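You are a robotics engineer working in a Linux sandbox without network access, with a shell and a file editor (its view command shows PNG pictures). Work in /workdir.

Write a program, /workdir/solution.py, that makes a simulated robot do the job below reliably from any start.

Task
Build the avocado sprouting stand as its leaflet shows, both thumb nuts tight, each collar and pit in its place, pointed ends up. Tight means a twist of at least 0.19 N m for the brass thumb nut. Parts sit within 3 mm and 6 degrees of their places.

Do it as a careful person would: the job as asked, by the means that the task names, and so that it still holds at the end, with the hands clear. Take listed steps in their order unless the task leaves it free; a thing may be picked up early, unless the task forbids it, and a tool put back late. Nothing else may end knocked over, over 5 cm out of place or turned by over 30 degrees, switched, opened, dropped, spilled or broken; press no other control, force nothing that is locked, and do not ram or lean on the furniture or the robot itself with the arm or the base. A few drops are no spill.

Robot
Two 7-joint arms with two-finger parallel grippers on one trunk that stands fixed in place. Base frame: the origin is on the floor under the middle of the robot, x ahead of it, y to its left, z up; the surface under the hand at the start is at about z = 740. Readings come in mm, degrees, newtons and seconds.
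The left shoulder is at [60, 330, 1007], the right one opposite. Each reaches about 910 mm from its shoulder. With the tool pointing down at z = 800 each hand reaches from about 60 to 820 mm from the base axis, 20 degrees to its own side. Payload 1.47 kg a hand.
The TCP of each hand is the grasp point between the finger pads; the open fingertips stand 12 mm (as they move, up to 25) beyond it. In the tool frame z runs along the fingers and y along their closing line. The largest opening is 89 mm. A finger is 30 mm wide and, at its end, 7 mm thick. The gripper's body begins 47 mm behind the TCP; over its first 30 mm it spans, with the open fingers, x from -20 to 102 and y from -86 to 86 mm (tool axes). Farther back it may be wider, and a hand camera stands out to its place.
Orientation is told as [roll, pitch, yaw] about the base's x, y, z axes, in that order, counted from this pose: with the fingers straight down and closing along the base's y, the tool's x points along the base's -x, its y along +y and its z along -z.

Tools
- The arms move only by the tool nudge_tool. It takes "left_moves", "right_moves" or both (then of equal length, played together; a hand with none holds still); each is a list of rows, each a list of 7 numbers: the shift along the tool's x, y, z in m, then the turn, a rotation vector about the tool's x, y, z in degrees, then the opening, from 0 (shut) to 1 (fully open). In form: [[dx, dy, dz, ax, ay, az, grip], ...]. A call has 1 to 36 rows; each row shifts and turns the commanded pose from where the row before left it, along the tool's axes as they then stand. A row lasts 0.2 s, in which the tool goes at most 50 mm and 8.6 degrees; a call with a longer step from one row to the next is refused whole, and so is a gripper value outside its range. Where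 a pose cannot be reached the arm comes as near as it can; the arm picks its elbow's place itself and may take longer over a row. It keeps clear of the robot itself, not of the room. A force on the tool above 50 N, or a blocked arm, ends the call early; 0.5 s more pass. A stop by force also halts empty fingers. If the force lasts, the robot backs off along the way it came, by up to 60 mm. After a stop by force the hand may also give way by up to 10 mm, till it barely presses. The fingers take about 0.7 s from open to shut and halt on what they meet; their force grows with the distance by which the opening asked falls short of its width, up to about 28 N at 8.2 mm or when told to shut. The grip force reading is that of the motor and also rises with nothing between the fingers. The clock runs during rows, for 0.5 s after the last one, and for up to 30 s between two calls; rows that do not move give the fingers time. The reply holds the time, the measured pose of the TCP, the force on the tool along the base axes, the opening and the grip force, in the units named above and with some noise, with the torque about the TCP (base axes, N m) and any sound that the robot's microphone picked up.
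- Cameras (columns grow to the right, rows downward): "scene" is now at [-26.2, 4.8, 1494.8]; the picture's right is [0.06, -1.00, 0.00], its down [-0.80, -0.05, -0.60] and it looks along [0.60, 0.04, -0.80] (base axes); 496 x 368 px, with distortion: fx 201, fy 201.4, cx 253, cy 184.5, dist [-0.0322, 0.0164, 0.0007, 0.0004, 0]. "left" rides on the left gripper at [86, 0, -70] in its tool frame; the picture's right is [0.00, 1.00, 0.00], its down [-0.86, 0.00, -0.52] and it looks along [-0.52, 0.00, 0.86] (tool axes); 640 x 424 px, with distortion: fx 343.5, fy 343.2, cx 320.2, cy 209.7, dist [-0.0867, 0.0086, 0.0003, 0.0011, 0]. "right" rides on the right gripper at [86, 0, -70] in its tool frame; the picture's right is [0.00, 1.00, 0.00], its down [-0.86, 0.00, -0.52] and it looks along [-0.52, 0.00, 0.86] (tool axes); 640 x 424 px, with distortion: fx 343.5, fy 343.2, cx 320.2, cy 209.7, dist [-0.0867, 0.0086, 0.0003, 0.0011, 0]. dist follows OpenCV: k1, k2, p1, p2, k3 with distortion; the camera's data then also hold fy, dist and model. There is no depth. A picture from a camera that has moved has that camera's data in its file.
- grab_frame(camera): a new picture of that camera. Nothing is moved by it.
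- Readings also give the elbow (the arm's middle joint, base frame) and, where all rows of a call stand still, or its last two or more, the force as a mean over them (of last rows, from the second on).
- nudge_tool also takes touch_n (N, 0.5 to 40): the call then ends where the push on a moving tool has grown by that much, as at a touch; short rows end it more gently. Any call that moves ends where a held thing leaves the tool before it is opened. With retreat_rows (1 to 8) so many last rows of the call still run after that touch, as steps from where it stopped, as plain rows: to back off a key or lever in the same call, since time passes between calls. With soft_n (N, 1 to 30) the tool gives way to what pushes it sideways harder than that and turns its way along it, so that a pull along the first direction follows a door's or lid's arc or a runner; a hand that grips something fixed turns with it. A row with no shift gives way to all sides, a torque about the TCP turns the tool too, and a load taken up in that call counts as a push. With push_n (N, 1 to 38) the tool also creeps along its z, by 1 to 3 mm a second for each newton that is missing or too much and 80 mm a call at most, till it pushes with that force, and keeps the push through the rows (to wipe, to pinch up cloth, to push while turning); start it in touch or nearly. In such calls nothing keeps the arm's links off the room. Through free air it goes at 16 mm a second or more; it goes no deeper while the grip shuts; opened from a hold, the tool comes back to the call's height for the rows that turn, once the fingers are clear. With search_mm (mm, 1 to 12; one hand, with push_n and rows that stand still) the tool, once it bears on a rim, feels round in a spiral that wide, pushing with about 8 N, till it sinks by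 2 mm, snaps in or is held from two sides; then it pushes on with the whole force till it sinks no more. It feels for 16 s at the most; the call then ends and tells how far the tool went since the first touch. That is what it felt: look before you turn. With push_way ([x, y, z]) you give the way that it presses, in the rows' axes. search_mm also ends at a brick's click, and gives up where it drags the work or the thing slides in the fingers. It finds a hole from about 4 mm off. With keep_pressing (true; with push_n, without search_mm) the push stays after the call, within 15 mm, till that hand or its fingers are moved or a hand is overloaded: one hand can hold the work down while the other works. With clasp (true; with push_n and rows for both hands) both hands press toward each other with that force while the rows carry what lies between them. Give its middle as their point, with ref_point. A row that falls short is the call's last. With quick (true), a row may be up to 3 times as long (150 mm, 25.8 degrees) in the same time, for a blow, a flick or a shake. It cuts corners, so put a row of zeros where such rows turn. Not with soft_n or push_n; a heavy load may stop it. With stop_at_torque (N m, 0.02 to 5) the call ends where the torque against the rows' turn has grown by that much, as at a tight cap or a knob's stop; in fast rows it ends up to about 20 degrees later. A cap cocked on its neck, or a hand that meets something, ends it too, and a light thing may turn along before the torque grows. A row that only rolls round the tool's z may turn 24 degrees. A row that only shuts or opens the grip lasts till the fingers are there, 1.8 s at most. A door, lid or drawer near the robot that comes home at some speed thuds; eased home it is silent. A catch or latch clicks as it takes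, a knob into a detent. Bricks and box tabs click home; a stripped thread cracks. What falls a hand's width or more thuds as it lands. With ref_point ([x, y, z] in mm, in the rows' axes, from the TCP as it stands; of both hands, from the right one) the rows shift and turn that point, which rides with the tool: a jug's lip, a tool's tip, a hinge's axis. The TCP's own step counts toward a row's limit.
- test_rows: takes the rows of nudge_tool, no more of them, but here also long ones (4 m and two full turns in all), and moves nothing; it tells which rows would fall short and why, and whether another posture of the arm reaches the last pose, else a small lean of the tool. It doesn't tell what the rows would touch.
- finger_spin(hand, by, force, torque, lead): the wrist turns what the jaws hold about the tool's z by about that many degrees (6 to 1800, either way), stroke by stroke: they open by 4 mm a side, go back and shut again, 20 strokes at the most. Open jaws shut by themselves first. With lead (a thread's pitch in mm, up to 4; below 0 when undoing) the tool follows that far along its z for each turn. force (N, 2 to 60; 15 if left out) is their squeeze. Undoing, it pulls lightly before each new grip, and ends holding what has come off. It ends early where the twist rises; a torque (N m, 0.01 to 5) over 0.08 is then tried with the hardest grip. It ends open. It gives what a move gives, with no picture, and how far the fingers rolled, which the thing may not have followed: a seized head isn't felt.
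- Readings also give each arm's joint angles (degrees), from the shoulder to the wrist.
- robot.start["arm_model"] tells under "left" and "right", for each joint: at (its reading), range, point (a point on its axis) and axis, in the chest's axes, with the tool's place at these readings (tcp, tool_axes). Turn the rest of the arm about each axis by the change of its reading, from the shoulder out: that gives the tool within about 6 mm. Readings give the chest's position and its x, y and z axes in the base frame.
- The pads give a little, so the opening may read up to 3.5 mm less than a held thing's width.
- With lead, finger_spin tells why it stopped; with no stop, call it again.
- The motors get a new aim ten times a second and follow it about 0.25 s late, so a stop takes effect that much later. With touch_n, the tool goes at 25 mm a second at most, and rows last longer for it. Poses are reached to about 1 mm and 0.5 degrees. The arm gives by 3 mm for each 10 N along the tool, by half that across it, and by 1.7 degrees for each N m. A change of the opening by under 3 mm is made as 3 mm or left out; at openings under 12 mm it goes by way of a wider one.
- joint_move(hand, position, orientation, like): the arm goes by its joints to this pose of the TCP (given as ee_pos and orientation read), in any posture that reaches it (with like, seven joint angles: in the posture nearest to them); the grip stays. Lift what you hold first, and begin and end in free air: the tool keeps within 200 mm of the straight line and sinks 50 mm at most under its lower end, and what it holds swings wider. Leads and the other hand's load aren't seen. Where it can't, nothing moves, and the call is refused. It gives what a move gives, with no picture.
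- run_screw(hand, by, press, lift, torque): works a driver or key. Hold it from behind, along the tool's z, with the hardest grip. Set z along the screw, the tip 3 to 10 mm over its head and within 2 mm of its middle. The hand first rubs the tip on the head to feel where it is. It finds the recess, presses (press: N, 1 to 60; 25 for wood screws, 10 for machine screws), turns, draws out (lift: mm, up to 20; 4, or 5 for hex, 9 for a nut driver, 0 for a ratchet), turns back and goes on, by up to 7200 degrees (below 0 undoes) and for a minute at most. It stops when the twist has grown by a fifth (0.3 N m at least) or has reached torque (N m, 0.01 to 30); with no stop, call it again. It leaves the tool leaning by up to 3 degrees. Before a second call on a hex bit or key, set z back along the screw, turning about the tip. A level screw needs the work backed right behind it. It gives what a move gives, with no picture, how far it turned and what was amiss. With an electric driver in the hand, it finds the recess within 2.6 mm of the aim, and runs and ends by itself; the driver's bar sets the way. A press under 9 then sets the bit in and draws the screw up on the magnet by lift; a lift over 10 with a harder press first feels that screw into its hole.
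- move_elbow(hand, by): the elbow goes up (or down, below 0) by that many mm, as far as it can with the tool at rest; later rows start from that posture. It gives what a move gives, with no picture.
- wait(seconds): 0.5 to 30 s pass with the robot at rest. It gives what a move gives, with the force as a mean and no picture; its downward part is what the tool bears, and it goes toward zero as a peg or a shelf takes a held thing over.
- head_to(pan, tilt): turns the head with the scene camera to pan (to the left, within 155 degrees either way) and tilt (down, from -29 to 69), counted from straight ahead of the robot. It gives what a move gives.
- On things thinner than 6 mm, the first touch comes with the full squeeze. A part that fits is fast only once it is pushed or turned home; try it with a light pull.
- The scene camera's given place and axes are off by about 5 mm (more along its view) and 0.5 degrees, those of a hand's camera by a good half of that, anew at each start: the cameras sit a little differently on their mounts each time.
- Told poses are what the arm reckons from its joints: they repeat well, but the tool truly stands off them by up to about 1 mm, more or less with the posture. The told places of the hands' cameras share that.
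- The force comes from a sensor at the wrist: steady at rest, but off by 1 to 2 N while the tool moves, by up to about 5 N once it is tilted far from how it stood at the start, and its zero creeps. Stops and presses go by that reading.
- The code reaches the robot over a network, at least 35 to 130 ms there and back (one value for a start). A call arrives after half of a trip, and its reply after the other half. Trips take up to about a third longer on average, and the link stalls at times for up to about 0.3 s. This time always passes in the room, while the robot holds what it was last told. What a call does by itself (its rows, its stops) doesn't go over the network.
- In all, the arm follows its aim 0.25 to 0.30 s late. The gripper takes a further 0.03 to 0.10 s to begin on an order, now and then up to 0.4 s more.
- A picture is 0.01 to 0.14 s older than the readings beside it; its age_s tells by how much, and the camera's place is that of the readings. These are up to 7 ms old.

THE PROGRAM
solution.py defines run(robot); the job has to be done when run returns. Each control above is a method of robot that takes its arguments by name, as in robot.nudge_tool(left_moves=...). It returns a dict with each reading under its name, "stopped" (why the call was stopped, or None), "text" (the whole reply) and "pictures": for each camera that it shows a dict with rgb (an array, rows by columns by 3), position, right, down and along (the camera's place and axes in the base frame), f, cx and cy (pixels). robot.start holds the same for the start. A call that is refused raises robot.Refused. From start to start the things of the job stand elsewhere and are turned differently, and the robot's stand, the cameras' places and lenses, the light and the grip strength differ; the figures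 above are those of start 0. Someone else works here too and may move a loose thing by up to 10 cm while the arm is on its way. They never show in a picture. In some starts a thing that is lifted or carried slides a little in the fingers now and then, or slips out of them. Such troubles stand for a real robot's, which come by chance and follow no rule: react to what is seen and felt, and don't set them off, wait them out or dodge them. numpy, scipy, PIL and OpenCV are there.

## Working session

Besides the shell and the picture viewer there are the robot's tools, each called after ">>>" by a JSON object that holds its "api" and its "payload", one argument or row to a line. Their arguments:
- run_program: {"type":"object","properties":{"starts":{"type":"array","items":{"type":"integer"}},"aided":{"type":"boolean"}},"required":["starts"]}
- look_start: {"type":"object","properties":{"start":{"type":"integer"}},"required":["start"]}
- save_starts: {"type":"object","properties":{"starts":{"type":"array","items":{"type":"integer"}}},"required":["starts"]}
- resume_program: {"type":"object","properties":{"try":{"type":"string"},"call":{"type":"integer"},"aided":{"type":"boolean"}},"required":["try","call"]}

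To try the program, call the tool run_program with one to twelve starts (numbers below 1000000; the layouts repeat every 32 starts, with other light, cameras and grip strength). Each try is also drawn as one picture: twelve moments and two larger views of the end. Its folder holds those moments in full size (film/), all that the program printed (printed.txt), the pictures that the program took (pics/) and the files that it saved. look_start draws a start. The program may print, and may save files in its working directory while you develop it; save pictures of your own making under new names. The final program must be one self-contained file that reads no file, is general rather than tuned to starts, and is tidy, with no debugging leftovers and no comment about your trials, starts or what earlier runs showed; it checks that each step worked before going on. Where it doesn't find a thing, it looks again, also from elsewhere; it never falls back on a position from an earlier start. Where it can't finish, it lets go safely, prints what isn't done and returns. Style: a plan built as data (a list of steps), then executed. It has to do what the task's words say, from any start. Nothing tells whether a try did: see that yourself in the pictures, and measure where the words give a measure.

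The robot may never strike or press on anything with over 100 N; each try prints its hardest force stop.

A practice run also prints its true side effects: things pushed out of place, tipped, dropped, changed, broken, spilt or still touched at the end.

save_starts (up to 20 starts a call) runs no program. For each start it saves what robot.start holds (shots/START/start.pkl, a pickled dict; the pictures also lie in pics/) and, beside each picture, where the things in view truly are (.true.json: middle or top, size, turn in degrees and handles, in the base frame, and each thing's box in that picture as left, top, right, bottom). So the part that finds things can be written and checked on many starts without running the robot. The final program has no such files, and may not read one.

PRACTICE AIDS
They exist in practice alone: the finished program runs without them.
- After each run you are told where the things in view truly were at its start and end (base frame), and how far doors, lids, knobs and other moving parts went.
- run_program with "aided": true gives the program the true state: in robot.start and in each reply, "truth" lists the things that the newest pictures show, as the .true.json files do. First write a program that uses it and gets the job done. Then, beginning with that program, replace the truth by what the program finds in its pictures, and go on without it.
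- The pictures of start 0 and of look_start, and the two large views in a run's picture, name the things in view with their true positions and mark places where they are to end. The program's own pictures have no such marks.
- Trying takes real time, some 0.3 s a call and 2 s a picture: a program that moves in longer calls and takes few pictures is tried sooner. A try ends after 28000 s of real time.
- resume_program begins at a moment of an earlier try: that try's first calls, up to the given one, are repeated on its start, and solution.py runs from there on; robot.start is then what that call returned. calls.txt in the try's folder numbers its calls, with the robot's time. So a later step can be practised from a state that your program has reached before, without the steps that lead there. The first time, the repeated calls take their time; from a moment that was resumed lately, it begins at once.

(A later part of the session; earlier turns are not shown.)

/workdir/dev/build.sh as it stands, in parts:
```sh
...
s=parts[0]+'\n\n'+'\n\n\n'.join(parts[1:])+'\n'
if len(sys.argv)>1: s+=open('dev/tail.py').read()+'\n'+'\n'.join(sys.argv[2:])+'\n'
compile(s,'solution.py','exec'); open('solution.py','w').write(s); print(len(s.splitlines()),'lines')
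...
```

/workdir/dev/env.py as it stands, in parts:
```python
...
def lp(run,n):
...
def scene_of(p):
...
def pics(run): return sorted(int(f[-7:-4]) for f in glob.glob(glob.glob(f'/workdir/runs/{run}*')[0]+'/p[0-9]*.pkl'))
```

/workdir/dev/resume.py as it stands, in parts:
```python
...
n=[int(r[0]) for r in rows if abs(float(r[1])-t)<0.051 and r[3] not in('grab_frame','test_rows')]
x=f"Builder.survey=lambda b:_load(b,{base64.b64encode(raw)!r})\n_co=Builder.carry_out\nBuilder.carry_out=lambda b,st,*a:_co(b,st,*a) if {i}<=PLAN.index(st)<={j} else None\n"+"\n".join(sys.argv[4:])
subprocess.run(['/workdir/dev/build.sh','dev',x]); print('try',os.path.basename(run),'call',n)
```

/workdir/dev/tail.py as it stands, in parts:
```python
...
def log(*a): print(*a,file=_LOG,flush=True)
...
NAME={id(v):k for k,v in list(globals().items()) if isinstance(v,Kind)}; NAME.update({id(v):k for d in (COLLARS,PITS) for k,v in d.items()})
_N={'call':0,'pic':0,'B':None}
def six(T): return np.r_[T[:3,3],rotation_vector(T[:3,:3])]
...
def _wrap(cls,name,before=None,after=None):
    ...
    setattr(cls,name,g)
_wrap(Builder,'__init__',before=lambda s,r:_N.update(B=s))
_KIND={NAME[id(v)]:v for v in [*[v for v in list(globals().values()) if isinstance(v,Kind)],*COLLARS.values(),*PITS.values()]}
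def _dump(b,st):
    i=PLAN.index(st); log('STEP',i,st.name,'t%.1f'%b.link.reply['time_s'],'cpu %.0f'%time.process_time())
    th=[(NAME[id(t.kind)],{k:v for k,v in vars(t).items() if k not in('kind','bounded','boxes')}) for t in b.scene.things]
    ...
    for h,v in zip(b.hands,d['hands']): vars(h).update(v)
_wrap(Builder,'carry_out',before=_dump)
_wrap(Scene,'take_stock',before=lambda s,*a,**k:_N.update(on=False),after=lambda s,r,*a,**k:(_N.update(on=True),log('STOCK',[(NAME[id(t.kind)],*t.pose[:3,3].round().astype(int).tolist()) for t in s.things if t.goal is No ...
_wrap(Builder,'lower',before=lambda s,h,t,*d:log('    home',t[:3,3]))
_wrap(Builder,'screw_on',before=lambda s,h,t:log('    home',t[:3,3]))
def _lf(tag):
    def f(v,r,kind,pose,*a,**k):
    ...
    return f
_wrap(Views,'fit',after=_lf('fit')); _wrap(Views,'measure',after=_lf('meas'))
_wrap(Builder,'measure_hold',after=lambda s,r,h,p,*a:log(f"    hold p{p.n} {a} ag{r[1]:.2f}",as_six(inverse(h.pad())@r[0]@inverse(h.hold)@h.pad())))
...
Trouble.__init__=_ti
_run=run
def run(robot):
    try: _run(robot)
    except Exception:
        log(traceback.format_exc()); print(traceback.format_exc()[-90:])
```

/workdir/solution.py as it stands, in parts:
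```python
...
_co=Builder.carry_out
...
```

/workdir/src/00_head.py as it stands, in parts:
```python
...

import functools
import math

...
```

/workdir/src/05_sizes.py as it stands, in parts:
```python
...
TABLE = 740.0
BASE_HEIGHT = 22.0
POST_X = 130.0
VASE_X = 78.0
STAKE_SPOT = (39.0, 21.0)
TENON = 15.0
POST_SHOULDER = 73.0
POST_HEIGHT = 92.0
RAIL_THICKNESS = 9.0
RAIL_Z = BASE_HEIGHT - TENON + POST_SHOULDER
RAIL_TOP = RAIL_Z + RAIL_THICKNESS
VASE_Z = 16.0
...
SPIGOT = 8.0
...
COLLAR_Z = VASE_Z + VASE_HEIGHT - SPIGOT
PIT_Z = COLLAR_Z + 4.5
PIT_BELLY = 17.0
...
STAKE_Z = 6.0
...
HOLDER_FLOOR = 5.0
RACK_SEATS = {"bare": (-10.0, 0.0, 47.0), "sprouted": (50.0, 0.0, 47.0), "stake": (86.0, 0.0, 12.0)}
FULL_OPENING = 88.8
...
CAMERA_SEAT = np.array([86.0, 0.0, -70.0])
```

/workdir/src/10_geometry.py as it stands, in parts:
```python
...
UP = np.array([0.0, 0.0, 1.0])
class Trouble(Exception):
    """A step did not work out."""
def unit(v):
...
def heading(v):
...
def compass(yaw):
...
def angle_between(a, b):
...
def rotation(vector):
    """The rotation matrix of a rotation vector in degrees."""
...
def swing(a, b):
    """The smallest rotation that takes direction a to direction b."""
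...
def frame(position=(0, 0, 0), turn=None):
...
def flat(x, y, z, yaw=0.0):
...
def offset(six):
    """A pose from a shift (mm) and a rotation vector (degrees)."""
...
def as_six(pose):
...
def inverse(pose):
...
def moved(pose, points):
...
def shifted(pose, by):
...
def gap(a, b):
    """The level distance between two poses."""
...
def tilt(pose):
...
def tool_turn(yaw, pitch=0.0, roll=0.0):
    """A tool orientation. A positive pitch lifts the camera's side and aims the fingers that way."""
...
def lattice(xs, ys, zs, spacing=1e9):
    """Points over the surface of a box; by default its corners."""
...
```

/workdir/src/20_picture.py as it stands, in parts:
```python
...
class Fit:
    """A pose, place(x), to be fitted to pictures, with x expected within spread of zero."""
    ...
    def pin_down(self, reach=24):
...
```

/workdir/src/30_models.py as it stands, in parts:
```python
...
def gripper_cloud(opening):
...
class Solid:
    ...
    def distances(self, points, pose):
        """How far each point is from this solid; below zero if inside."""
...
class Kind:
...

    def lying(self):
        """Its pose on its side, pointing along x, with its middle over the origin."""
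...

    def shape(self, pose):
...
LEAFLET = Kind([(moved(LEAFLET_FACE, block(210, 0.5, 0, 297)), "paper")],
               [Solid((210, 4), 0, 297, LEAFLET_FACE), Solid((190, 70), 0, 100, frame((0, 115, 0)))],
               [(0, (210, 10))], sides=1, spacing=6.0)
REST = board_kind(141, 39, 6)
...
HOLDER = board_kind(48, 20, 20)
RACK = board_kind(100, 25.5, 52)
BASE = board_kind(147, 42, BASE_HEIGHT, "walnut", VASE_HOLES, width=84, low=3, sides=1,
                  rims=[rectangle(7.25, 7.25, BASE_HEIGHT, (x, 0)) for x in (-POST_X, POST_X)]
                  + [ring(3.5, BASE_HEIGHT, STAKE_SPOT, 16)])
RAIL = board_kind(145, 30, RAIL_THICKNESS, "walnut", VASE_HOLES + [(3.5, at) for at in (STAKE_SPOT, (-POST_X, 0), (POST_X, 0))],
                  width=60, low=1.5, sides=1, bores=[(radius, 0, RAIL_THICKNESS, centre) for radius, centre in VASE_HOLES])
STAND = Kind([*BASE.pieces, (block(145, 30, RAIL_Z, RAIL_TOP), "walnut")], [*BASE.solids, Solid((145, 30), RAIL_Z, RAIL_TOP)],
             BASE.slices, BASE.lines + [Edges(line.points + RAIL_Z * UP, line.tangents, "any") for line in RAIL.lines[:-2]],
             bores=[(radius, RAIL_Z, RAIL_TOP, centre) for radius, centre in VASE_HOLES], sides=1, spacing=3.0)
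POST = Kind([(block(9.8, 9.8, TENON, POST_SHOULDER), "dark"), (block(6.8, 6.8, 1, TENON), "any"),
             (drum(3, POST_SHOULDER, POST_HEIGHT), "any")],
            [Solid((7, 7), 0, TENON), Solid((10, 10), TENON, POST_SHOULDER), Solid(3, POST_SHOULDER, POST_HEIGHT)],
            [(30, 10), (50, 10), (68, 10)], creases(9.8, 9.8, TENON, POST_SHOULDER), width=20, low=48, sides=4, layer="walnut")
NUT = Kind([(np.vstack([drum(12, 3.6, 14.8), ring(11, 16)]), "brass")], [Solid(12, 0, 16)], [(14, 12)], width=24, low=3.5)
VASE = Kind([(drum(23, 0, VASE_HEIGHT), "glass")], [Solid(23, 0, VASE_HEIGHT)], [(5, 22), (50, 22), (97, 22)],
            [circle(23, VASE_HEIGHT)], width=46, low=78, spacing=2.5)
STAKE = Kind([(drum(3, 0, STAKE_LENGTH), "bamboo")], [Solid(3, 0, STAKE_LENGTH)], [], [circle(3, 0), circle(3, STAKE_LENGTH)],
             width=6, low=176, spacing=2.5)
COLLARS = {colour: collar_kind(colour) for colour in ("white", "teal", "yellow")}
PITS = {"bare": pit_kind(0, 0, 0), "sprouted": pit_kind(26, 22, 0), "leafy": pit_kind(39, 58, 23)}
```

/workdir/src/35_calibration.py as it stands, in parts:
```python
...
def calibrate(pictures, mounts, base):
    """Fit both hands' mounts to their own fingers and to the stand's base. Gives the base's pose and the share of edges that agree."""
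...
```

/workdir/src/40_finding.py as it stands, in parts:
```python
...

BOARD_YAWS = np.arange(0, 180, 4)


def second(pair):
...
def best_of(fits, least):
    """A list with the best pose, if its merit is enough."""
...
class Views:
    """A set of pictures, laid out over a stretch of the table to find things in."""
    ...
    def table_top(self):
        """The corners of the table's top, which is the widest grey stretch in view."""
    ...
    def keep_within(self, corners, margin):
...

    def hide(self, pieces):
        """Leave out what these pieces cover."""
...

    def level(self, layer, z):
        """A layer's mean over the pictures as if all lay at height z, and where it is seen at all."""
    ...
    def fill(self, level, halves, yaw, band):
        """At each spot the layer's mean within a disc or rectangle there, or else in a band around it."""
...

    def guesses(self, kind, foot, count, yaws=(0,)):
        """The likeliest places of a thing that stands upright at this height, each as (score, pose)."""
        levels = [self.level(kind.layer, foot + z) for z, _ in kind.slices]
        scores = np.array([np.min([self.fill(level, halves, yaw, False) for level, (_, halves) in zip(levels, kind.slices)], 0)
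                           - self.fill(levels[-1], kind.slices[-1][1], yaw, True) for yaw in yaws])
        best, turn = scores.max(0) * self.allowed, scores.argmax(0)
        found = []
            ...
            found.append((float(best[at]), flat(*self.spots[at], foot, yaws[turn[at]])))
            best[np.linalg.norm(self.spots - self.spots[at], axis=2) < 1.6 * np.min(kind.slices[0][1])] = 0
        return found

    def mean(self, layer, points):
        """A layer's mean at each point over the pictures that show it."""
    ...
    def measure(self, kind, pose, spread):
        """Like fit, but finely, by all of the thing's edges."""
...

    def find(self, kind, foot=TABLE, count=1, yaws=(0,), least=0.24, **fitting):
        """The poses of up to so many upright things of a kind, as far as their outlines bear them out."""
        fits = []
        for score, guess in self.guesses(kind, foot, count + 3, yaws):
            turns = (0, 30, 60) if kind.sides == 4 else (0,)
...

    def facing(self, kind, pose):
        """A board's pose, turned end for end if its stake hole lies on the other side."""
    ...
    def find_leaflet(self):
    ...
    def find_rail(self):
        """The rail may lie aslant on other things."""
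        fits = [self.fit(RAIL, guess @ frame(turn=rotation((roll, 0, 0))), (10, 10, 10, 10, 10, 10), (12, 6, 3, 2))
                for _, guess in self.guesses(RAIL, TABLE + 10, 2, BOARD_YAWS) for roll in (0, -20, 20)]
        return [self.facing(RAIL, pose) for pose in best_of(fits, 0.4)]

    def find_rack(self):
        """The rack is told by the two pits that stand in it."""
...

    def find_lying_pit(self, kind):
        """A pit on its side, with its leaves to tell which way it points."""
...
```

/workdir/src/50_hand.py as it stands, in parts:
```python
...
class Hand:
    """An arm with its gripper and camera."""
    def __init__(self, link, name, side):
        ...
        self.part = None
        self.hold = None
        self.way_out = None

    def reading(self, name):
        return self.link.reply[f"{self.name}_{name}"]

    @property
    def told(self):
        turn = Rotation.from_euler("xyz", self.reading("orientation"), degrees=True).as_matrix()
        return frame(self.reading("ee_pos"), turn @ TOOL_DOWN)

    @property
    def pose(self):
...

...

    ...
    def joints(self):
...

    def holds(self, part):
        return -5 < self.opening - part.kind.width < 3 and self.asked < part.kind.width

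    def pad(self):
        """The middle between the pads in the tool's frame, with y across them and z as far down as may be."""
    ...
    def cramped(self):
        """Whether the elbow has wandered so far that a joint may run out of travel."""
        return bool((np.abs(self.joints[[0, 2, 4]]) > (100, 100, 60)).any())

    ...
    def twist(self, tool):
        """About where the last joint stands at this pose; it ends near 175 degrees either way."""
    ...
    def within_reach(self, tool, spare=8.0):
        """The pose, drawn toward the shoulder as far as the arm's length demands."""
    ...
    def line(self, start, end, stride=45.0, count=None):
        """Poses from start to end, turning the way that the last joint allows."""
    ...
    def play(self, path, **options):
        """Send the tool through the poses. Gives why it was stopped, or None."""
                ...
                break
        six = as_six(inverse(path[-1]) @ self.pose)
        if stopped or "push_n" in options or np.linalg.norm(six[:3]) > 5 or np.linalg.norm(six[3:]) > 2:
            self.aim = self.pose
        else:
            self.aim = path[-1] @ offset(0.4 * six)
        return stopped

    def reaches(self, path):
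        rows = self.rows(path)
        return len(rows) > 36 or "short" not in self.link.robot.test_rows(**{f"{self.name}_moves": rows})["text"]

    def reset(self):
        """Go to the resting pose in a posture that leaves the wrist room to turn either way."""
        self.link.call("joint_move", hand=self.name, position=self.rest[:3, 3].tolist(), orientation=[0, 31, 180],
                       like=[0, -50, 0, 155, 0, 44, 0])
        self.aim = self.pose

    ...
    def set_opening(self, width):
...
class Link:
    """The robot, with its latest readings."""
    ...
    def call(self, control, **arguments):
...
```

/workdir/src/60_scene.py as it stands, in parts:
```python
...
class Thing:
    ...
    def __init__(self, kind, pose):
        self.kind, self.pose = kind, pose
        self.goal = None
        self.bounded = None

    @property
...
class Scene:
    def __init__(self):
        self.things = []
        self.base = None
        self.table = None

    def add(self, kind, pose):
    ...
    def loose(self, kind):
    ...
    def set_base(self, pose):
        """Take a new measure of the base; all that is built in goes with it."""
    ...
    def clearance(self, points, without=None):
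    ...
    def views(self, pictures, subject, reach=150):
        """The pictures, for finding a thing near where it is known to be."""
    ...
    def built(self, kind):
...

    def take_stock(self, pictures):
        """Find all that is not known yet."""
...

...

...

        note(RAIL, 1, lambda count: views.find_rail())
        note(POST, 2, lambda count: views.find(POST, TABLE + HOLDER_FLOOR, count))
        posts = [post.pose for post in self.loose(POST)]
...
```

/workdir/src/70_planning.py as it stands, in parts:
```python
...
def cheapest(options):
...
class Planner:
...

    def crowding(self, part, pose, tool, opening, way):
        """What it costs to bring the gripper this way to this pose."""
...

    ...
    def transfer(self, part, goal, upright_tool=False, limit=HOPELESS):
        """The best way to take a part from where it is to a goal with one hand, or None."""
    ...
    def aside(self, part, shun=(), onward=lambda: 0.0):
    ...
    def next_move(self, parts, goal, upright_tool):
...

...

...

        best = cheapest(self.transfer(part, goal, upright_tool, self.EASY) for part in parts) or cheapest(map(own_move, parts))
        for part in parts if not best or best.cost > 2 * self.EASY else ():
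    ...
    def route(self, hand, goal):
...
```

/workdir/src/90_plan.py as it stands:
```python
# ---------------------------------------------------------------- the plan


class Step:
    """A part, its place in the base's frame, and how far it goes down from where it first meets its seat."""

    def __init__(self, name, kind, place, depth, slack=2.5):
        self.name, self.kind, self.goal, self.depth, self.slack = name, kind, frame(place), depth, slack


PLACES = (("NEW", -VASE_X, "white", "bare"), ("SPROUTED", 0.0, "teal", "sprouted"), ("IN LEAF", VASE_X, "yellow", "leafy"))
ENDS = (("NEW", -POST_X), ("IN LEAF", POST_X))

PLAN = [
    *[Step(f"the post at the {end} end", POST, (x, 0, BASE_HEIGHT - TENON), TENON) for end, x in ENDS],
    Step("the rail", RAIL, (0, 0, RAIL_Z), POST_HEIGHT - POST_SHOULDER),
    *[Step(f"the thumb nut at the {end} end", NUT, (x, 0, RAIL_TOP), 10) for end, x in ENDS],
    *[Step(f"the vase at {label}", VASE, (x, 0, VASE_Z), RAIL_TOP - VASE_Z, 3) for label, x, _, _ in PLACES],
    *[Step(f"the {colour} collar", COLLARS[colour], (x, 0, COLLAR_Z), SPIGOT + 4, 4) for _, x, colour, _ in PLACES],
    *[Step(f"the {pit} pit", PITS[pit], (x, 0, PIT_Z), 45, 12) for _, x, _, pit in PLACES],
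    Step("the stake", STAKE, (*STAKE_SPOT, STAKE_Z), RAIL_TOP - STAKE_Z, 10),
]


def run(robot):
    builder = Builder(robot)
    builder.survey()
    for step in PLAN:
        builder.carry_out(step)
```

```bash
cd /workdir && cp -r src /tmp/src_before_pecking && cat > src/75_looking.py <<'E'
# ---------------------------------------------------------------- getting about and looking


class Lookout:
    """Moves the hands over the table and keeps the scene up to date with their cameras."""

    def __init__(self, robot):
        self.link = Link(robot)
        self.hands = [Hand(self.link, "left", 1), Hand(self.link, "right", -1)]
        self.scene = Scene()
        self.planner = Planner(self.scene, self.hands)
        self.shifts = itertools.cycle(((-40, 60), (40, -50), (0, 0), (-90, -40), (20, 110)))

    def lose(self, part, why):
        self.scene.things.remove(part)
        return Trouble(why)

    def check_grip(self, hand, stopped=None):
        if hand.part and (hand.opening < hand.asked + 2.5 or "left the tool" in (stopped or "")):
            part, hand.part, hand.way_out = hand.part, None, UP
            raise self.lose(part, "the part slipped out of the fingers")

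    def travel(self, hand, goal):
        stopped = hand.play(self.planner.route(hand, goal))
        self.check_grip(hand, stopped)
        miss = as_six(inverse(goal) @ hand.pose)
        if stopped or np.linalg.norm(miss[:3]) > 6 or np.linalg.norm(miss[3:]) > 3:
            hand.strained = True
            raise Trouble(f"the {hand.name} hand did not get to its pose ({stopped or 'out of reach'})")

    def park(self, hand):
        if gap(hand.aim, hand.parking) > 20:
            self.travel(hand, hand.parking)

    def go(self, hand, goal):
        """Take a hand to a pose by a free way, with the other hand out of it."""
        self.park(self.hands[hand is self.hands[0]])
        if hand.cramped() and not hand.part:
            hand.play(self.planner.route(hand, hand.rest))
            hand.reset()
        self.travel(hand, goal)

    def look_from(self, hand, tool):
        """A picture from this pose, or from as near as the arm and the things around allow."""
        hand.asked = FULL_OPENING
        tool = hand.within_reach(tool, 20)
        while self.scene.clearance(moved(tool, gripper_cloud(round(FULL_OPENING)))) < 18:
            tool = hand.within_reach(shifted(tool, 10 * UP), 20)
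        self.go(hand, tool)
        return hand.picture()

    def look_around(self, hand, point, twists=(-100, 0, 100)):
        """Pictures from several sides, with the fingers over a point."""
        ahead = heading(point - hand.shoulder) + 180
        twists = sorted(twists, reverse=hand.twist(hand.aim) > 0)
        return [self.look_from(hand, frame(point, tool_turn(ahead + twist))) for twist in twists]

    def look_over(self, part):
        """Pictures of a part from several sides, by the nearer hand."""
        cloud = moved(part.pose, part.kind.cloud)
        point = np.r_[cloud[:, :2].mean(0), cloud[:, 2].max() + 60]
        return self.look_around(min(self.hands, key=lambda hand: np.linalg.norm(point - hand.shoulder)), point)

    def overview(self, shift=(0, 0)):
        """Pictures straight down on the whole table."""
        turn = tool_turn(180, 31)
        return [self.look_from(hand, frame((x + shift[0], (y + shift[1]) * hand.side, 1150) - turn @ CAMERA_SEAT, turn))
                for hand in self.hands for x, y in ((450, 330), (740, 330), (690, 50), (450, 50))]

    def find_base(self):
        """Look over the table, from other places each time, till the stand's base shows. Gives its pose and the pictures."""
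        for shift in ((0, 0), *itertools.islice(self.shifts, 3)):
            pictures = self.overview(shift)
            for pose in self.scene.chart(pictures).find_base():
                return flat(*pose[:2, 3], TABLE, heading(pose[:, 0])), pictures
        raise Trouble("the stand's base is not in sight")

    def survey(self):
        """Find the stand's base, calibrate the cameras on it and find the parts."""
        for hand in self.hands:
            hand.set_opening(FULL_OPENING)
            hand.reset()
        base, pictures = self.find_base()
        around = [picture for hand in self.hands[::-1]
                  for picture in self.look_around(hand, np.r_[base[:2, 3], 985], (-135, -45, 45, 135))]
        base, agreement = calibrate(around + pictures[2:4] + pictures[6:8], [hand.mount for hand in self.hands], base)
        if agreement < 0.5:
            raise Trouble("the cameras' views of the base do not agree")
        for hand in self.hands:
            hand.aim = hand.pose
        for picture in pictures:
            picture.cache.pop("clear", None)
        self.scene.base = self.scene.add(BASE, Views(pictures + around).facing(BASE, base))
        self.scene.take_stock(pictures + around)

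    def look_for(self, kind):
        """Look over the table again if any part is missing, and go on from other places till one of this kind is found."""
        for _ in range(3):
            if self.scene.incomplete():
                for part in self.scene.take_stock(self.overview(next(self.shifts)), fallen=True):
                    part.doubtful = True
            for part in [thing for thing in self.scene.things if thing.doubtful]:
                self.examine(part)
            if self.scene.loose(kind):
                return
        raise Trouble("the part is nowhere in sight")

    def examine(self, part):
        """Find out from close by how a part lies that may have fallen or rolled; forget it if it isn't there."""
        pose, merit = self.scene.views(self.look_over(part), part).any_way_up(part.kind, part.pose)
        part.pose, part.doubtful = pose, False
        if merit < SEEN:
            self.scene.things.remove(part)
            self.scene.mirages.append(part)

    def look_at(self, hand, part):
        """Measure a loose part from where the hand is. Gives how far it is from where it was thought to be."""
        kind = part.kind
        leeway = 1.5 if kind is RAIL or tilt(part.pose) > 2 else 0.02
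        pose, merit = self.scene.views([hand.picture()], part).study(kind, part.pose, (6, 6, leeway, leeway, leeway, 4))
        if merit < SEEN:
            raise self.lose(part, "the part is not where it was seen")
        before, part.pose = part.pose, pose
        return float(np.linalg.norm(moved(pose, (0, 0, kind.middle)) - moved(before, (0, 0, kind.middle))))

    def measure_stand(self, pictures):
        """Take a new measure of the stand. Gives whether the pictures show it near where it was."""
        base = self.scene.base
        kind = STAND if self.scene.built(RAIL) else BASE
        pose, agreement = self.scene.views(pictures, base).measure(kind, base.pose, (2, 2, 0.01, 0.01, 0.01, 0.8))
        if agreement > 0.5:
            self.scene.set_base(pose)
        return agreement > 0.5

    def find_stand(self):
        """Look for the stand after it has been shifted."""
        base = self.scene.base
        if not self.measure_stand(self.look_over(base)):
            pose, _ = self.find_base()
            self.scene.set_base(max((pose, pose @ flat(0, 0, 0, 180)), key=lambda trial: trial[:3, 0] @ base.pose[:3, 0]))
            if not self.measure_stand(self.look_over(base)):
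                raise Trouble("the stand is not in sight")

    def sits_right(self, part, pictures):
        """Whether the pictures show a built-in part in its place. Its pose is noted if they show it at all."""
        goal = self.scene.base.pose @ part.goal
        pose, merit = self.scene.views(pictures, part).as_supposed(part.kind, frame(goal[:3, 3], swing(part.pose[:3, 2], UP) @ part.pose[:3, :3]))
        middle = (0, 0, part.kind.middle)
        part.pose = pose if merit >= SEEN else part.pose
        return merit >= SEEN and np.linalg.norm(moved(pose, middle) - moved(goal, middle)) < 3 and tilt(pose) < 5

    def confirm(self, part, pictures):
        """Make sure that a part sits in its place; if it doesn't, it counts as loose again."""
        self.measure_stand(pictures)
        if not self.sits_right(part, pictures):
            pictures = self.look_over(part)
            self.measure_stand(pictures)
            if not self.sits_right(part, pictures):
                part.goal, part.doubtful = None, True
                raise Trouble("the part does not sit right")
E
cat > src/80_building.py <<'E'
# ---------------------------------------------------------------- handling


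def next_peck(misses):
    """Where a hole most likely is that was expected at the origin and was not hit at these spots."""
    spots = np.dstack(np.meshgrid(*[np.arange(-5, 5.1, 0.25)] * 2))
    chance = (1 + np.sum(spots ** 2, 2) / 3) ** -2.5
    for miss in misses:
        chance *= 1 - 0.85 * np.exp(-(np.linalg.norm(spots - miss, axis=2) / 0.85) ** 4)
    return spots.reshape(-1, 2)[ndimage.gaussian_filter(chance, 2.5).argmax()]


class Builder(Lookout):
    """Carries out the steps with both hands."""

    # ---- taking up

    def take(self, move):
        """Look at a part from close by, grip it and lift it."""
        hand, part, stance = move.hand, move.part, move.pick
        hand.asked = stance.opening
        self.go(hand, hand.within_reach(shifted(stance.tool, 55 * stance.way), 3))
        if self.look_at(hand, part) > 8:
            raise Trouble("the part has shifted")
        tool = part.pose @ flat(0, 0, 0, stance.turn) @ move.grip
        hand.way_out = stance.way
        hand.move(shifted(tool, 40 * stance.way))
        if hand.move(tool, touch_n=6) and hand.pose[2, 3] > tool[2, 3] + 2:
            raise self.lose(part, "the fingers met something on the way down")
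        if self.look_at(hand, part) > 4:
            raise Trouble("the part has shifted")
        hand.set_opening(part.kind.width - 10)
        if not -5 < hand.opening - part.kind.width < 3:
            hand.set_opening(stance.opening)
            raise self.lose(part, "the fingers did not close on the part")
        pad, planned = hand.pad(), inverse(move.grip)
        slip = inverse(pad) @ inverse(hand.pose) @ part.pose @ flat(0, 0, 0, stance.turn) @ move.grip @ pad
        free = float(part.kind.layer == "pit")
        hand.part, hand.way_out = part, None
        hand.hold = pad @ offset(as_six(slip) * (1, 0, 1, free, 1, free)) @ inverse(pad) @ planned
        hand.hold, _ = self.measure_hold(hand, hand.picture(), 1.5, 0.05, 0.05)
        part.pose = hand.pose @ hand.hold
        hand.origin = part.pose, stance
        self.check_grip(hand, hand.move(shifted(hand.aim, self.planner.rise(part, part.pose) * UP), 12.0))

    def measure_hold(self, hand, picture, level, down, pitch):
        """Fit the held part to a picture of the hand's own camera, given how far it may have gone between the pads."""
        pad = hand.pad()
        egg = 10.0 if hand.part.kind is PITS["leafy"] else 1.0
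        fit = Fit([picture], hand.part.kind.all_edges, lambda x: picture.tool @ pad @ offset(x) @ inverse(pad) @ hand.hold,
                  (level, 0.2, down, 0.15 * egg, pitch, 0.15 * egg)).pin_down(30)
        fit.x *= (1, 0, 1, egg > 1, 1, egg > 1)
        return inverse(picture.tool) @ fit.pose, fit.agreement

    def watch_hold(self, hand, picture):
        """Notice whether the held part has slid in the fingers."""
        kind = hand.part.kind
        sunk, agreement = self.measure_hold(hand, picture, 0.05, 5, 3)
        anyhow, better = self.measure_hold(hand, picture, 4, 5, 6)
        hold = anyhow if better > agreement + 0.06 or kind is PITS["leafy"] else sunk
        if np.linalg.norm(moved(hold, kind.cloud) - moved(hand.hold, kind.cloud), axis=1).max() > 1.5 or kind is STAKE:
            hand.hold = hold

    # ---- setting down

    def hover(self, hand, pose, aside=0.0):
        """Carry the held part over a pose and see how it is held by now. Gives the picture."""
        rise = max(self.planner.rise(hand.part, pose), 20)
        self.go(hand, shifted(pose @ inverse(hand.hold), (-aside, 0, rise)))
        picture = hand.picture()
        self.watch_hold(hand, picture)
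        return picture

    def lower(self, hand, seat, depth, push, slack=2.5):
        """Lower the held part to its seat and peck about on each rim that it meets. Gives whether it got there."""
        aim, height, misses, pivot = seat, depth, [], None
        for _ in range(16):
            tool = aim @ inverse(hand.hold)
            above = shifted(tool, (height + 4) * UP)
            corner = shifted(hand.aim, (above[2, 3] - hand.aim[2, 3]) * UP) if misses else shifted(above, (hand.aim[2, 3] - above[2, 3]) * UP)
            self.check_grip(hand, hand.play(hand.line(hand.aim, corner, 20.0) + hand.line(corner, above, 20.0)))
            self.check_grip(hand, hand.move(shifted(tool, -6 * UP), 2.0, touch_n=push))
            part = hand.pose @ hand.hold
            before, height = height, part[2, 3] - seat[2, 3]
            if height < slack:
                return True
            if height < before - 12:
                misses, pivot = [], moved(part, (0, 0, depth - height - RAIL_THICKNESS / 2))
            misses.append(part[:2, 3] - seat[:2, 3])
            aim = shifted(seat, (*next_peck(misses), 0))
            if pivot is not None:
                aim[:3, :3] = swing(seat[:3, 2], pivot - aim[:3, 3] - height * UP) @ seat[:3, :3]
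        return False

    def let_go(self, hand, stance):
        part, hand.part = hand.part, None
        part.pose = hand.pose @ hand.hold
        hand.set_opening(stance.opening)
        hand.way_out = stance.way
        self.withdraw(hand)

    def withdraw(self, hand):
        if hand.way_out is not None:
            hand.move(hand.within_reach(shifted(hand.aim, 55 * hand.way_out), 3), 20.0)
            hand.way_out = None

    def set_down(self, hand, pose, stance):
        """Put the held part on the table, or back where it came from."""
        part = hand.part
        self.hover(hand, pose)
        self.lower(hand, pose, self.planner.rise(part, pose), 3, slack=8)
        self.let_go(hand, stance)
        part.pose, part.doubtful = frame((*part.pose[:2, 3], pose[2, 3]), pose[:3, :3]), tilt(pose) > 2 or not part.kind.stands

    def tighten(self, hand):
        """Run the held nut down its stud till the twist rises, and let go of it."""
        wrist, nut, tight = hand.joints[6], hand.part, False
        nut.pose, hand.part, hand.way_out, hand.asked = hand.pose @ hand.hold, None, UP, 50
        for _ in range(5):
            stopped = self.link.call("finger_spin", hand=hand.name, by=1800, force=25, torque=NUT_TORQUE, lead=1.0)["stopped"]
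            if stopped:
                tight = "twist" in stopped
                break
        hand.aim = hand.pose
        hand.set_opening(50)
        self.withdraw(hand)
        back = (hand.joints[6] - wrist) * hand.side
        hand.play([hand.aim @ flat(0, 0, 0, back * share) for share in (0.25, 0.5, 0.75, 1)])
        if not tight:
            nut.doubtful = True
            raise Trouble("the nut does not get tight")

    def put_in(self, move, place):
        """Bring the held part into its place, let go of it and see that it sits right."""
        hand, part = move.hand, move.part

        def seat():
            return self.scene.base.pose @ place.goal @ flat(0, 0, place.thread, move.place.turn)

        for _ in range(3):
            if not self.measure_stand([self.hover(hand, seat(), 75.0 * (place.kind is RAIL))]):
                self.scene.base.doubtful = True
                raise Trouble("the stand is not where it was")
            if self.lower(hand, seat(), place.depth, place.push, place.slack):
                break
            self.pull_out(hand)
        else:
            raise Trouble("the part does not go into its place")
        if place.thread:
            self.tighten(hand)
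        else:
            self.let_go(hand, move.place)
        part.goal = place.goal
        self.confirm(part, [hand.picture()])

    def pull_out(self, hand):
        self.check_grip(hand, hand.move(shifted(hand.aim, self.planner.rise(hand.part, hand.pose @ hand.hold) * UP), 12.0))

    def recover(self):
        """Get the hands free; a part that one of them still holds goes back to where it came from."""
        for hand in self.hands:
            if hand.part:
                with contextlib.suppress(Trouble):
                    self.pull_out(hand)
                    self.set_down(hand, *hand.origin)
            if hand.part:
                hand.move(shifted(hand.aim, (TABLE - moved(hand.pose @ hand.hold, hand.part.kind.cloud)[:, 2].min() - 5) * UP), touch_n=3)
                hand.part.doubtful = True
                self.let_go(hand, hand.origin[1])
            self.withdraw(hand)

    # ---- whole steps

    def build_in(self, place):
        """Get a part of the right kind into a place, in as many moves and attempts as that takes."""
        troubles = []
        for _ in range(16):
            try:
                if self.scene.base.doubtful:
                    self.find_stand()
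                    self.scene.base.doubtful = False
                self.look_for(place.kind)
                move = self.planner.next_move(self.scene.loose(place.kind), self.scene.base.pose @ place.goal, place.kind is NUT)
                self.take(move)
                if move.final:
                    return self.put_in(move, place)
                self.set_down(move.hand, move.goal @ flat(0, 0, 0, move.place.turn), move.place)
            except Trouble as trouble:
                troubles.append(trouble)
                self.recover()
                if len(troubles) > 7 or sum(str(other) == str(trouble) for other in troubles) > 4:
                    break
        raise Trouble(troubles[-1] if troubles else "the part is never free to be put in")

    def check_all(self, places):
        """Look at the whole stand once more and put back in what has come out of its place."""
        for place in places:
            part = next(thing for thing in self.scene.things if thing.goal is place.goal)
            try:
                self.confirm(part, [])
            except Trouble:
                self.build_in(place)

    def clear_off(self):
        self.recover()
        for hand in self.hands:
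            self.park(hand)
E
grep -n "origin\|\.holds\|reaches" src/*.py | grep -v "^src/80\|reaches=\|(reaches\|in reaches\|, reaches"
```

```text
src/30_models.py:99:        """Its pose on its side, pointing along x, with its middle over the origin."""
src/50_hand.py:125:    def reaches(self, path):
```

```bash
cd /workdir && python - <<'E'
import re
def sub(f,a,b,n=1):
    s=open(f).read(); assert s.count(a)>=1,(f,a); open(f,'w').write(s.replace(a,b) if n==0 else s.replace(a,b,n))
sub('src/00_head.py','import functools\n','import contextlib\nimport functools\nimport itertools\n')
sub('src/05_sizes.py','HOLDER_FLOOR','NUT_TORQUE = 0.25\nTHREAD = 6.0\nHOLDER_FLOOR')
# hand
f='src/50_hand.py'
sub(f,'''        self.hold = None
''','''        self.hold = None
        self.origin = None
        self.strained = False
''')
sub(f,'''    def holds(self, part):
        return -5 < self.opening - part.kind.width < 3 and self.asked < part.kind.width

''','')
sub(f,'return bool((np.abs(self.joints[[0, 2, 4]]) > (100, 100, 60)).any())','return self.strained or bool((np.abs(self.joints[[0, 2, 4]]) > (100, 100, 60)).any())')
sub(f,'''        six = as_six(inverse(path[-1]) @ self.pose)
        if stopped or "push_n" in options or np.linalg.norm(six[:3]) > 5 or np.linalg.norm(six[3:]) > 2:
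            self.aim = self.pose
        else:
            self.aim = path[-1] @ offset(0.4 * six)
        return stopped

    def reaches(self, path):
        rows = self.rows(path)
        return len(rows) > 36 or "short" not in self.link.robot.test_rows(**{f"{self.name}_moves": rows})["text"]
''','''        way = unit((path[-1] - [self.aim, *path][-2])[:3, 3]) * bool(stopped)
        reached = shifted(path[-1], way * (way @ (self.pose - path[-1])[:3, 3]))
        miss = as_six(inverse(reached) @ self.pose)
        near = np.linalg.norm(miss[:3]) < 5 and np.linalg.norm(miss[3:]) < 2
        self.aim = reached @ offset(0.4 * miss) if near else self.pose
        return stopped
''')
sub(f,'''like=[0, -50, 0, 155, 0, 44, 0])
        self.aim = self.pose''','''like=[0, -50, 0, 155, 0, 44, 0])
        self.aim, self.strained = self.pose, False''')
# models
f='src/30_models.py'
sub(f,'''    def lying(self):''','''    @property
    def stands(self):
        """Whether it stands safely on the bare table."""
        return self.layer != "pit" and self.height < 3 * self.width

    def lying(self):''')
# finding
f='src/40_finding.py'
sub(f,'BOARD_YAWS = np.arange(0, 180, 4)\n','BOARD_YAWS = np.arange(0, 180, 4)\nSEEN = 0.9\n')
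sub(f,'''    def guesses(self, kind, foot, count, yaws=(0,)):
        """The likeliest places of a thing that stands upright at this height, each as (score, pose)."""
        levels = [self.level(kind.layer, foot + z) for z, _ in kind.slices]
        scores = np.array([np.min([self.fill(level, halves, yaw, False) for level, (_, halves) in zip(levels, kind.slices)], 0)
                           - self.fill(levels[-1], kind.slices[-1][1], yaw, True) for yaw in yaws])
''','''    def guesses(self, layer, slices, foot, count, yaws=(0,)):
        """The likeliest places of a thing with these level cuts that rests at this height, each as (score, pose)."""
        levels = [self.level(layer, foot + z) for z, _ in slices]
        scores = np.array([np.min([self.fill(level, halves, yaw, False) for level, (_, halves) in zip(levels, slices)], 0)
                           - self.fill(levels[-1], slices[-1][1], yaw, True) for yaw in yaws])
''')
sub(f,'1.6 * np.min(kind.slices[0][1])]','max(1.6 * np.min(slices[0][1]), 0.5 * np.max(slices[0][1]))]')
sub(f,'self.guesses(kind, foot, count + 3, yaws)','self.guesses(kind.layer, kind.slices, foot, count + 3, yaws)')
sub(f,'self.guesses(RAIL, TABLE + 10','self.guesses(RAIL.layer, RAIL.slices, TABLE + 10')
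sub(f,'''    def find(self, kind, foot''','''    def study(self, kind, pose, spread):
        """First fit, then measure. Gives the pose and its merit, which reaches SEEN if the thing is there."""
        rough, by_colour = self.fit(kind, pose, spread, (12, 6, 3, 2))
        pose, by_edges = self.measure(kind, rough if by_colour > 0.3 else pose, np.minimum(spread, 1.5))
        return pose, by_edges + (by_colour if by_colour > 0.12 else 0.0)

    def as_supposed(self, kind, pose):
        """Study a thing with its height and lean as supposed, unless it clearly looks otherwise."""
        tight, free = (self.study(kind, pose, spread) for spread in ((3, 3, 0.02, 0.02, 0.02, 4), (5, 5, 6, 8, 8, 8)))
        return free if free[1] > tight[1] + 0.1 else tight

    def any_way_up(self, kind, pose):
        """Study a thing as it is supposed to lie and, if that is on its side, end for end too."""
        poses = [pose, pose @ frame((0, 0, 2 * kind.middle), rotation((180, 0, 0)))]
        return max((self.as_supposed(kind, trial) for trial in poses[:1 + (tilt(pose) > 45)]), key=second)

    def find(self, kind, foot''')
s=open(f).read(); i=s.index('    def find_lying_pit')
open(f,'w').write(s[:i]+'''    def find_lying(self, kind):
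        """A part on its side; a pit's shoot and root tell which way it points."""
        body = kind.pieces[0][0][:, 2]
        halves = 16 if kind.layer == "pit" else (np.ptp(body) / 2, max(kind.width / 2, 4.5))
        fits = []
        for score, guess in self.guesses(kind.layer, [(kind.width / 2, halves)], TABLE, 3, BOARD_YAWS if np.ndim(halves) else (0,)):
            yaws = (0, 180) if np.ndim(halves) else range(0, 360, 45)
            if kind.layer == "pit" and len(kind.pieces) > 1:
                stem, root = (np.linspace(*np.sort(points[[0, -1], 2]) + (4, 0), 12)[:, None] - PIT_BELLY for points, _ in kind.pieces[:0:-1])
                belly = moved(guess, (0, 0, PIT_BELLY))
                yaws = [max(range(0, 360, 3), key=lambda yaw: 2 * self.mean("stem", belly + stem * compass(yaw)).sum()
                            + self.mean("root", belly + root * compass(yaw)).sum())]
            pose, agreement = max((self.fit(kind, guess @ flat(0, 0, 0, yaw) @ kind.lying(), (10, 10, 3, 8, 8, 8)) for yaw in yaws), key=second)
            fits.append((pose, score * agreement))
        return best_of(fits, 0.15)
''')
sub(f,'''    def hide(self, pieces):''','''    def keep_off(self, pose, xs, ys):
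        x, y, _ = moved(inverse(pose), np.dstack([self.spots, np.full(self.spots.shape[:2], TABLE)])).transpose(2, 0, 1)
        self.allowed &= (x < xs[0]) | (x > xs[1]) | (y < ys[0]) | (y > ys[1])

    def hide(self, pieces):''')
# scene
f='src/60_scene.py'
sub(f,'''        self.goal = None
''','''        self.goal = None
        self.doubtful = False
''')
sub(f,'''        self.base = None
''','''        self.mirages = []
        self.base = None
''')
s=open(f).read(); i=s.index('    def take_stock')
open(f,'w').write(s[:i]+'''    def missing(self, kind):
        return STOCK.get(kind, 1) - sum(thing.kind is kind for thing in self.things)

    def incomplete(self):
        return any(self.missing(kind) > 0 for kind in STOCK)

    def chart(self, pictures):
        """The pictures, for finding things on the table's top in front of the leaflet."""
        views = Views(pictures)
        if self.base is None:
            self.table = views.table_top()
        views.keep_within(self.table, -15)
        for pose in views.find_leaflet() if self.missing(LEAFLET) else ():
            self.add(LEAFLET, pose)
        for leaflet in self.loose(LEAFLET):
            views.hide(LEAFLET.shape(leaflet.pose))
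            views.keep_off(leaflet.pose, (-215, 215), (15, 400))
        return views

    def take_stock(self, pictures, fallen=False):
        """Find all that is not known yet, also on its side if it may have fallen. Gives the new parts."""
        views, known = self.chart(pictures), len(self.things)
        for thing in self.things:
            if thing.kind is not REST:
                views.hide(thing.kind.shape(thing.pose))

        def note(kind, search):
            for pose in search(self.missing(kind)) if self.missing(kind) > 0 else ():
                if not any(other.kind is kind and gap(pose, other.pose) < 15 for other in self.mirages):
                    self.add(kind, pose)
                    if kind is not RACK:
                        views.hide(kind.shape(pose))

        def in_rack(kind, seat):
            return best_of([Views(pictures).fit(kind, rack.pose @ frame(RACK_SEATS[seat])) for rack in self.loose(RACK)], 0.3)

        note(RAIL, lambda count: views.find_rail())
        note(POST, lambda count: views.find(POST, TABLE + HOLDER_FLOOR, count))
        posts = [post.pose for post in self.loose(POST)]
        if len(posts) == 2 and gap(*posts) < 65:
            note(HOLDER, lambda count: [flat(*(posts[0] + posts[1])[:2, 3] / 2, TABLE, heading(posts[1][:3, 3] - posts[0][:3, 3]))])
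        note(RACK, lambda count: views.find_rack())
        for name in ("bare", "sprouted"):
            note(PITS[name], lambda count: in_rack(PITS[name], name))
        note(STAKE, lambda count: in_rack(STAKE, "stake"))
        for rack in self.loose(RACK):
            views.hide(RACK.shape(rack.pose))
        note(PITS["leafy"], lambda count: views.find_lying(PITS["leafy"]))
        for kind in COLLARS.values():
            note(kind, lambda count: views.find(kind))
        note(NUT, lambda count: views.find(NUT, count=count))
        note(REST, lambda count: views.find(REST, yaws=BOARD_YAWS))
        note(VASE, lambda count: views.find(VASE, count=count))
        for kind in (VASE, POST, NUT, PITS["sprouted"], PITS["bare"], STAKE) if fallen else ():
            note(kind, lambda count: views.find_lying(kind))
        return [thing for thing in self.things[known:] if thing.movable]
''')
sub('src/30_models.py','''PITS = {''','''PITS = {''')
open('src/30_models.py','a').write('''STOCK = {POST: 2, RAIL: 1, NUT: 2, VASE: 3, STAKE: 1, **dict.fromkeys([*COLLARS.values(), *PITS.values()], 1)}
''')
f='src/80_building.py'
sub(f,'''        for place in places:
            part = next(thing for thing in self.scene.things if thing.goal is place.goal)
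            try:
                self.confirm(part, [])
''','''        pictures = self.look_over(self.scene.base)
        for place in places:
            try:
                self.confirm(next(thing for thing in self.scene.things if thing.goal is place.goal), pictures)
''')
f='src/70_planning.py'
sub(f,'''        best = cheapest(self.transfer(part, goal, upright_tool, self.EASY)''','''        for thing in self.on_the_base():
            move = thing not in parts and self.aside(thing, (self.scene.base.pose,))
            if move:
                return move
        best = cheapest(self.transfer(part, goal, upright_tool, self.EASY)''')
sub(f,'''    def crowding(self''','''    def on_the_base(self):
        """The loose parts that reach over the base."""
        room = np.vstack([lattice((-145, 145), (-30, 30), (z, z), 6) for z in (BASE_HEIGHT + 2, BASE_HEIGHT + 14, BASE_HEIGHT + 26)])
        return [thing for thing, distance in self.scene.distances(moved(self.scene.base.pose, room)).items() if thing.movable and distance < 2]

    def crowding(self''')
open('src/90_plan.py','w').write('''# ---------------------------------------------------------------- the plan


class Place:
    """Where a part belongs, in the base's frame.

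    depth: how far it goes down from where it can first meet a rim. push: the force that ends its way down.
    slack: how near to its seat it has to get. thread: how much further it is screwed.
    """

    def __init__(self, kind, spot, depth, push, slack=2.5, thread=0.0):
        self.kind, self.goal, self.depth, self.push, self.slack, self.thread = kind, frame(spot), depth, push, slack, thread


ENDS = {"NEW": -POST_X, "IN LEAF": POST_X}
LABELS = {"NEW": -VASE_X, "SPROUTED": 0.0, "IN LEAF": VASE_X}
TOPPING = {**{f"the {name} pit": Place(kind, (x, 0, PIT_Z), 45, 3, slack=4) for (name, kind), x in zip(PITS.items(), LABELS.values())},
           "the stake": Place(STAKE, (*STAKE_SPOT, STAKE_Z), RAIL_TOP - STAKE_Z, 3, slack=4)}
PARTS = {
    **{f"the post at the {end} end": Place(POST, (x, 0, BASE_HEIGHT - TENON), TENON, 10) for end, x in ENDS.items()},
    "the rail": Place(RAIL, (0, 0, RAIL_Z), POST_HEIGHT - POST_SHOULDER, 3),
    **{f"the thumb nut at the {end} end": Place(NUT, (x, 0, RAIL_TOP), 5, 4, thread=THREAD) for end, x in ENDS.items()},
    **{f"the vase at {label}": Place(VASE, (x, 0, VASE_Z), RAIL_TOP - VASE_Z, 5) for label, x in LABELS.items()},
    **{f"the {name} collar": Place(kind, (x, 0, COLLAR_Z), SPIGOT + 2, 5) for (name, kind), x in zip(COLLARS.items(), LABELS.values())},
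    **TOPPING,
}

PLAN = [
    ("finding the base and the parts", Builder.survey, ()),
    *[(name, Builder.build_in, (place,)) for name, place in PARTS.items()],
    ("the last check", Builder.check_all, (list(TOPPING.values()),)),
]


def run(robot):
    builder = Builder(robot)
    pending = list(PLAN)
    try:
        while pending:
            _, action, arguments = pending[0]
            action(builder, *arguments)
            pending.pop(0)
        print("The stand is built.")
    except Trouble as trouble:
        print(f"Stopped because {trouble}. Not done: {', '.join(name for name, _, _ in pending)}.")
    finally:
        with contextlib.suppress(Trouble):
            builder.clear_off()
''')
# dev tail
f='dev/tail.py'
sub(f,"i=PLAN.index(st); log('STEP',i,st.name,","i=list(PARTS.values()).index(st); _N['step']=i; log('STEP',i,list(PARTS)[i],")
sub(f,"_wrap(Builder,'carry_out',before=_dump)","_wrap(Builder,'build_in',before=_dump)")
sub(f,"_wrap(Builder,'screw_on',before=lambda s,h,t:log('    home',t[:3,3]))\n","")
sub(f,"_wrap(Builder,'lower',before=lambda s,h,t,*d:log('    home',t[:3,3]))","""_wrap(Builder,'lower',before=lambda s,h,t,*d,**k:(_N.update(pk=0),log('    home',(t@inverse(h.hold))[:3,3])),after=lambda s,r,h,t,*d,**k:log('LOWER',NAME[id(h.part.kind)],r,'pecks',_N['pk'],(h.pose@h.hold-t)[:3,3],'tilt %.1f'%angle_between((h.pose@h.hold)[:3,2],t[:3,2])))
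_np=next_peck
def next_peck(m): _N['pk']+=1; return _np(m)
_wrap(Builder,'sits_right',after=lambda s,r,p,P:log('SITS',NAME[id(p.kind)],bool(r),len(P),(p.pose-s.scene.base.pose@p.goal)[:3,3],'tilt %.1f'%tilt(p.pose)))
_wrap(Builder,'examine',after=lambda s,r,p:log('EXAMINED',NAME[id(p.kind)],p in s.scene.things,p.pose[:3,3],p.pose[:3,2]))""")
sub(f,"_wrap(Views,'fit',after=_lf('fit')); _wrap(Views,'measure',after=_lf('meas'))","_wrap(Views,'study',after=_lf('study')); _wrap(Views,'measure',after=lambda v,r,k,*a:_lf('meas')(v,r,k,*a) if k in(BASE,STAND) else None)")
sub(f,"        held=(","        truth=_N.get('truth'),call=_N['call'],held=(")
sub(f,"_wrap(Builder,'__init__',before=lambda s,r:_N.update(B=s))","""def _spy(s,r):
    _N['B']=s; g=r.grab_frame
    def grab(**k):
        x=g(**k); _N['truth']=x.get('truth'); return x
    try: r.grab_frame=grab
    except Exception as e: log('nospy',e)
_wrap(Builder,'__init__',before=_spy)""")
sub(f,"_run=run\n","PLAN[:]=[(n,(lambda b,*x,f=a.__name__:getattr(b,f)(*x)),x) for n,a,x in PLAN]\n_run=run\n")
sub(f,"    try: _run(robot)\n","    try: _run(robot); log('END t%.0f cpu %.0f pics %d'%(_N['B'].link.reply['time_s'],time.process_time(),_N['pic']))\n")
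sub('dev/resume.py','''_co=Builder.carry_out\\nBuilder.carry_out=lambda b,st,*a:_co(b,st,*a) if {i}<=PLAN.index(st)<={j} else None\\n''','''PLAN[1:]=PLAN[{i+1}:{j+2}]\\n''')
E
dev/build.sh dev
cat > dev/t_sit.py <<'E'
exec(open('/workdir/dev/env.py').read())
run=sys.argv[1]; prev=0
for n in pics(run):
    p=lp(run,n); nb=sum(g is not None for _,_,g in p.things)
    if nb>prev:
        S=scene_of(p); t=min([t for t in S.things if t.goal is not None],key=lambda t:np.linalg.norm((p.tool-t.pose)[:2,3])-0.1*t.pose[2,3])
        g={'VASE':VASE_Z,'STAKE':STAKE_Z}.get(t.name,COLLAR_Z if t.name in COLLARS else PIT_Z if t.name in PITS else t.goal[2,3]); t.goal=t.goal.copy(); t.goal[2,3]=g
        goal=S.base.pose@t.goal; pose=frame(goal[:3,3],swing(t.pose[:3,2],UP)@t.pose[:3,:3]); V=S.views([p],t); t0=time.time()
        out=[]
        for dz in (0,-5):
          for sp in ((3,3,.02,.02,.02,4),(5,5,6,8,8,8)):
            q,m=V.study(t.kind,shifted(pose,dz*UP),sp); out.append('%.2f %s t%.1f'%(m,(moved(q,(0,0,t.kind.middle))-moved(goal,(0,0,t.kind.middle))).round(1),tilt(q)))
        print(n,t.name,' | '.join(out),'%.1fs'%(time.time()-t0))
    prev=nb
E
python dev/t_sit.py 012
```

```text
1933 lines
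22 POST 1.73 [ 1.6  0.7 -0. ] t0.0 | 1.80 [ 0.9  0.7 -1. ] t0.7 | 1.78 [-1.8  0.9 -5. ] t0.0 | 1.79 [ 0.9  0.7 -1. ] t0.6 0.4s
28 POST 1.88 [ 0.6 -0.5  0. ] t0.0 | 1.87 [ 1.1 -0.4  1.2] t0.1 | 1.56 [ 0.1 -0.2 -5. ] t0.0 | 1.89 [ 1.1 -0.4  1.2] t0.1 0.4s
34 RAIL 1.58 [0.3 1.1 0. ] t0.0 | 1.59 [0.3 0.9 0.5] t0.4 | 0.77 [-0.7  7.3 -5. ] t0.0 | 1.59 [0.3 0.9 0.5] t0.3 0.8s
40 NUT 1.52 [-0.1 -0.5  0. ] t0.0 | 1.70 [-0.3 -0.3 -0.4] t1.9 | 1.35 [-3.   1.2 -5. ] t0.0 | 1.65 [-0.1 -0.3 -0.1] t4.1 0.3s
50 NUT 1.72 [-1.  -0.1  0. ] t0.0 | 1.83 [-0.6 -0.2  0.8] t4.9 | 1.26 [-3.3 -1.7 -5. ] t0.0 | 1.76 [-0.6 -0.   0.8] t4.4 0.3s
56 VASE 1.31 [-0.8  0.3  0. ] t0.0 | 1.35 [ 0.3 -0.1  0.9] t0.9 | 0.96 [-1.5  4.8 -5. ] t0.0 | 1.35 [0.6 0.4 0.6] t1.6 0.4s
66 RAIL 1.25 [ 0.6 -0.4  0. ] t0.0 | 1.26 [ 0.7 -0.2  0.2] t0.5 | 0.88 [-0.8  0.3 -5. ] t0.0 | 1.26 [ 0.7 -0.2  0.2] t0.5 0.7s
168 white 1.71 [-0.2 -0.4  0. ] t0.0 | 1.79 [ 0.2 -0.1  1. ] t0.5 | 1.06 [-3.6 -1.7 -5. ] t0.0 | 1.79 [ 0.2 -0.1  1. ] t0.4 0.5s
174 teal 1.59 [ 0.1 -0.4  0. ] t0.0 | 1.63 [0.6 0.2 1.5] t0.3 | 0.87 [-4.1 -3.4 -5. ] t0.0 | 1.09 [ 0.1 -0.2 -0.7] t16.8 0.5s
180 yellow 0.55 [ 3.  2. -0.] t0.0 | 0.71 [8.5 1.8 4.9] t13.9 | 0.65 [ 2.9  0.6 -5. ] t0.0 | 1.71 [  0.8  -1.  -25.5] t0.6 0.5s
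186 bare 1.92 [ 0.1 -0.6  0. ] t0.0 | 1.95 [ 0.6 -0.3  1.4] t4.9 | 1.05 [-2.  -2.8 -5. ] t0.0 | 1.95 [ 0.6 -0.3  1.4] t5.0 0.3s
192 sprouted 1.82 [-0.1  0.8  0. ] t0.0 | 1.99 [0.8 1.2 2.9] t0.6 | 1.27 [-3.4 -0.9 -5. ] t0.0 | 1.99 [0.8 1.2 2.9] t0.6 0.4s
198 leafy 0.56 [ 0.7 -2.6 -0. ] t0.0 | 0.75 [ 0.7 -1.3 -0.3] t1.6 | 0.61 [-1.4 -2.9 -5. ] t0.0 | 1.84 [ -1.2   0.1 -24.8] t8.2 0.5s
204 STAKE 1.29 [ 3.3  5.3 -0. ] t0.0 | 1.27 [2.4 3.8 1.2] t1.9 | 1.31 [ 2.2  3.3 -5. ] t0.0 | 1.31 [ 2.1  3.5 -4.6] t0.2 0.4s
```

```bash
cd /workdir && python dev/show.py 012 2 1.2 204 186 -o
```

```text
(no output)
```

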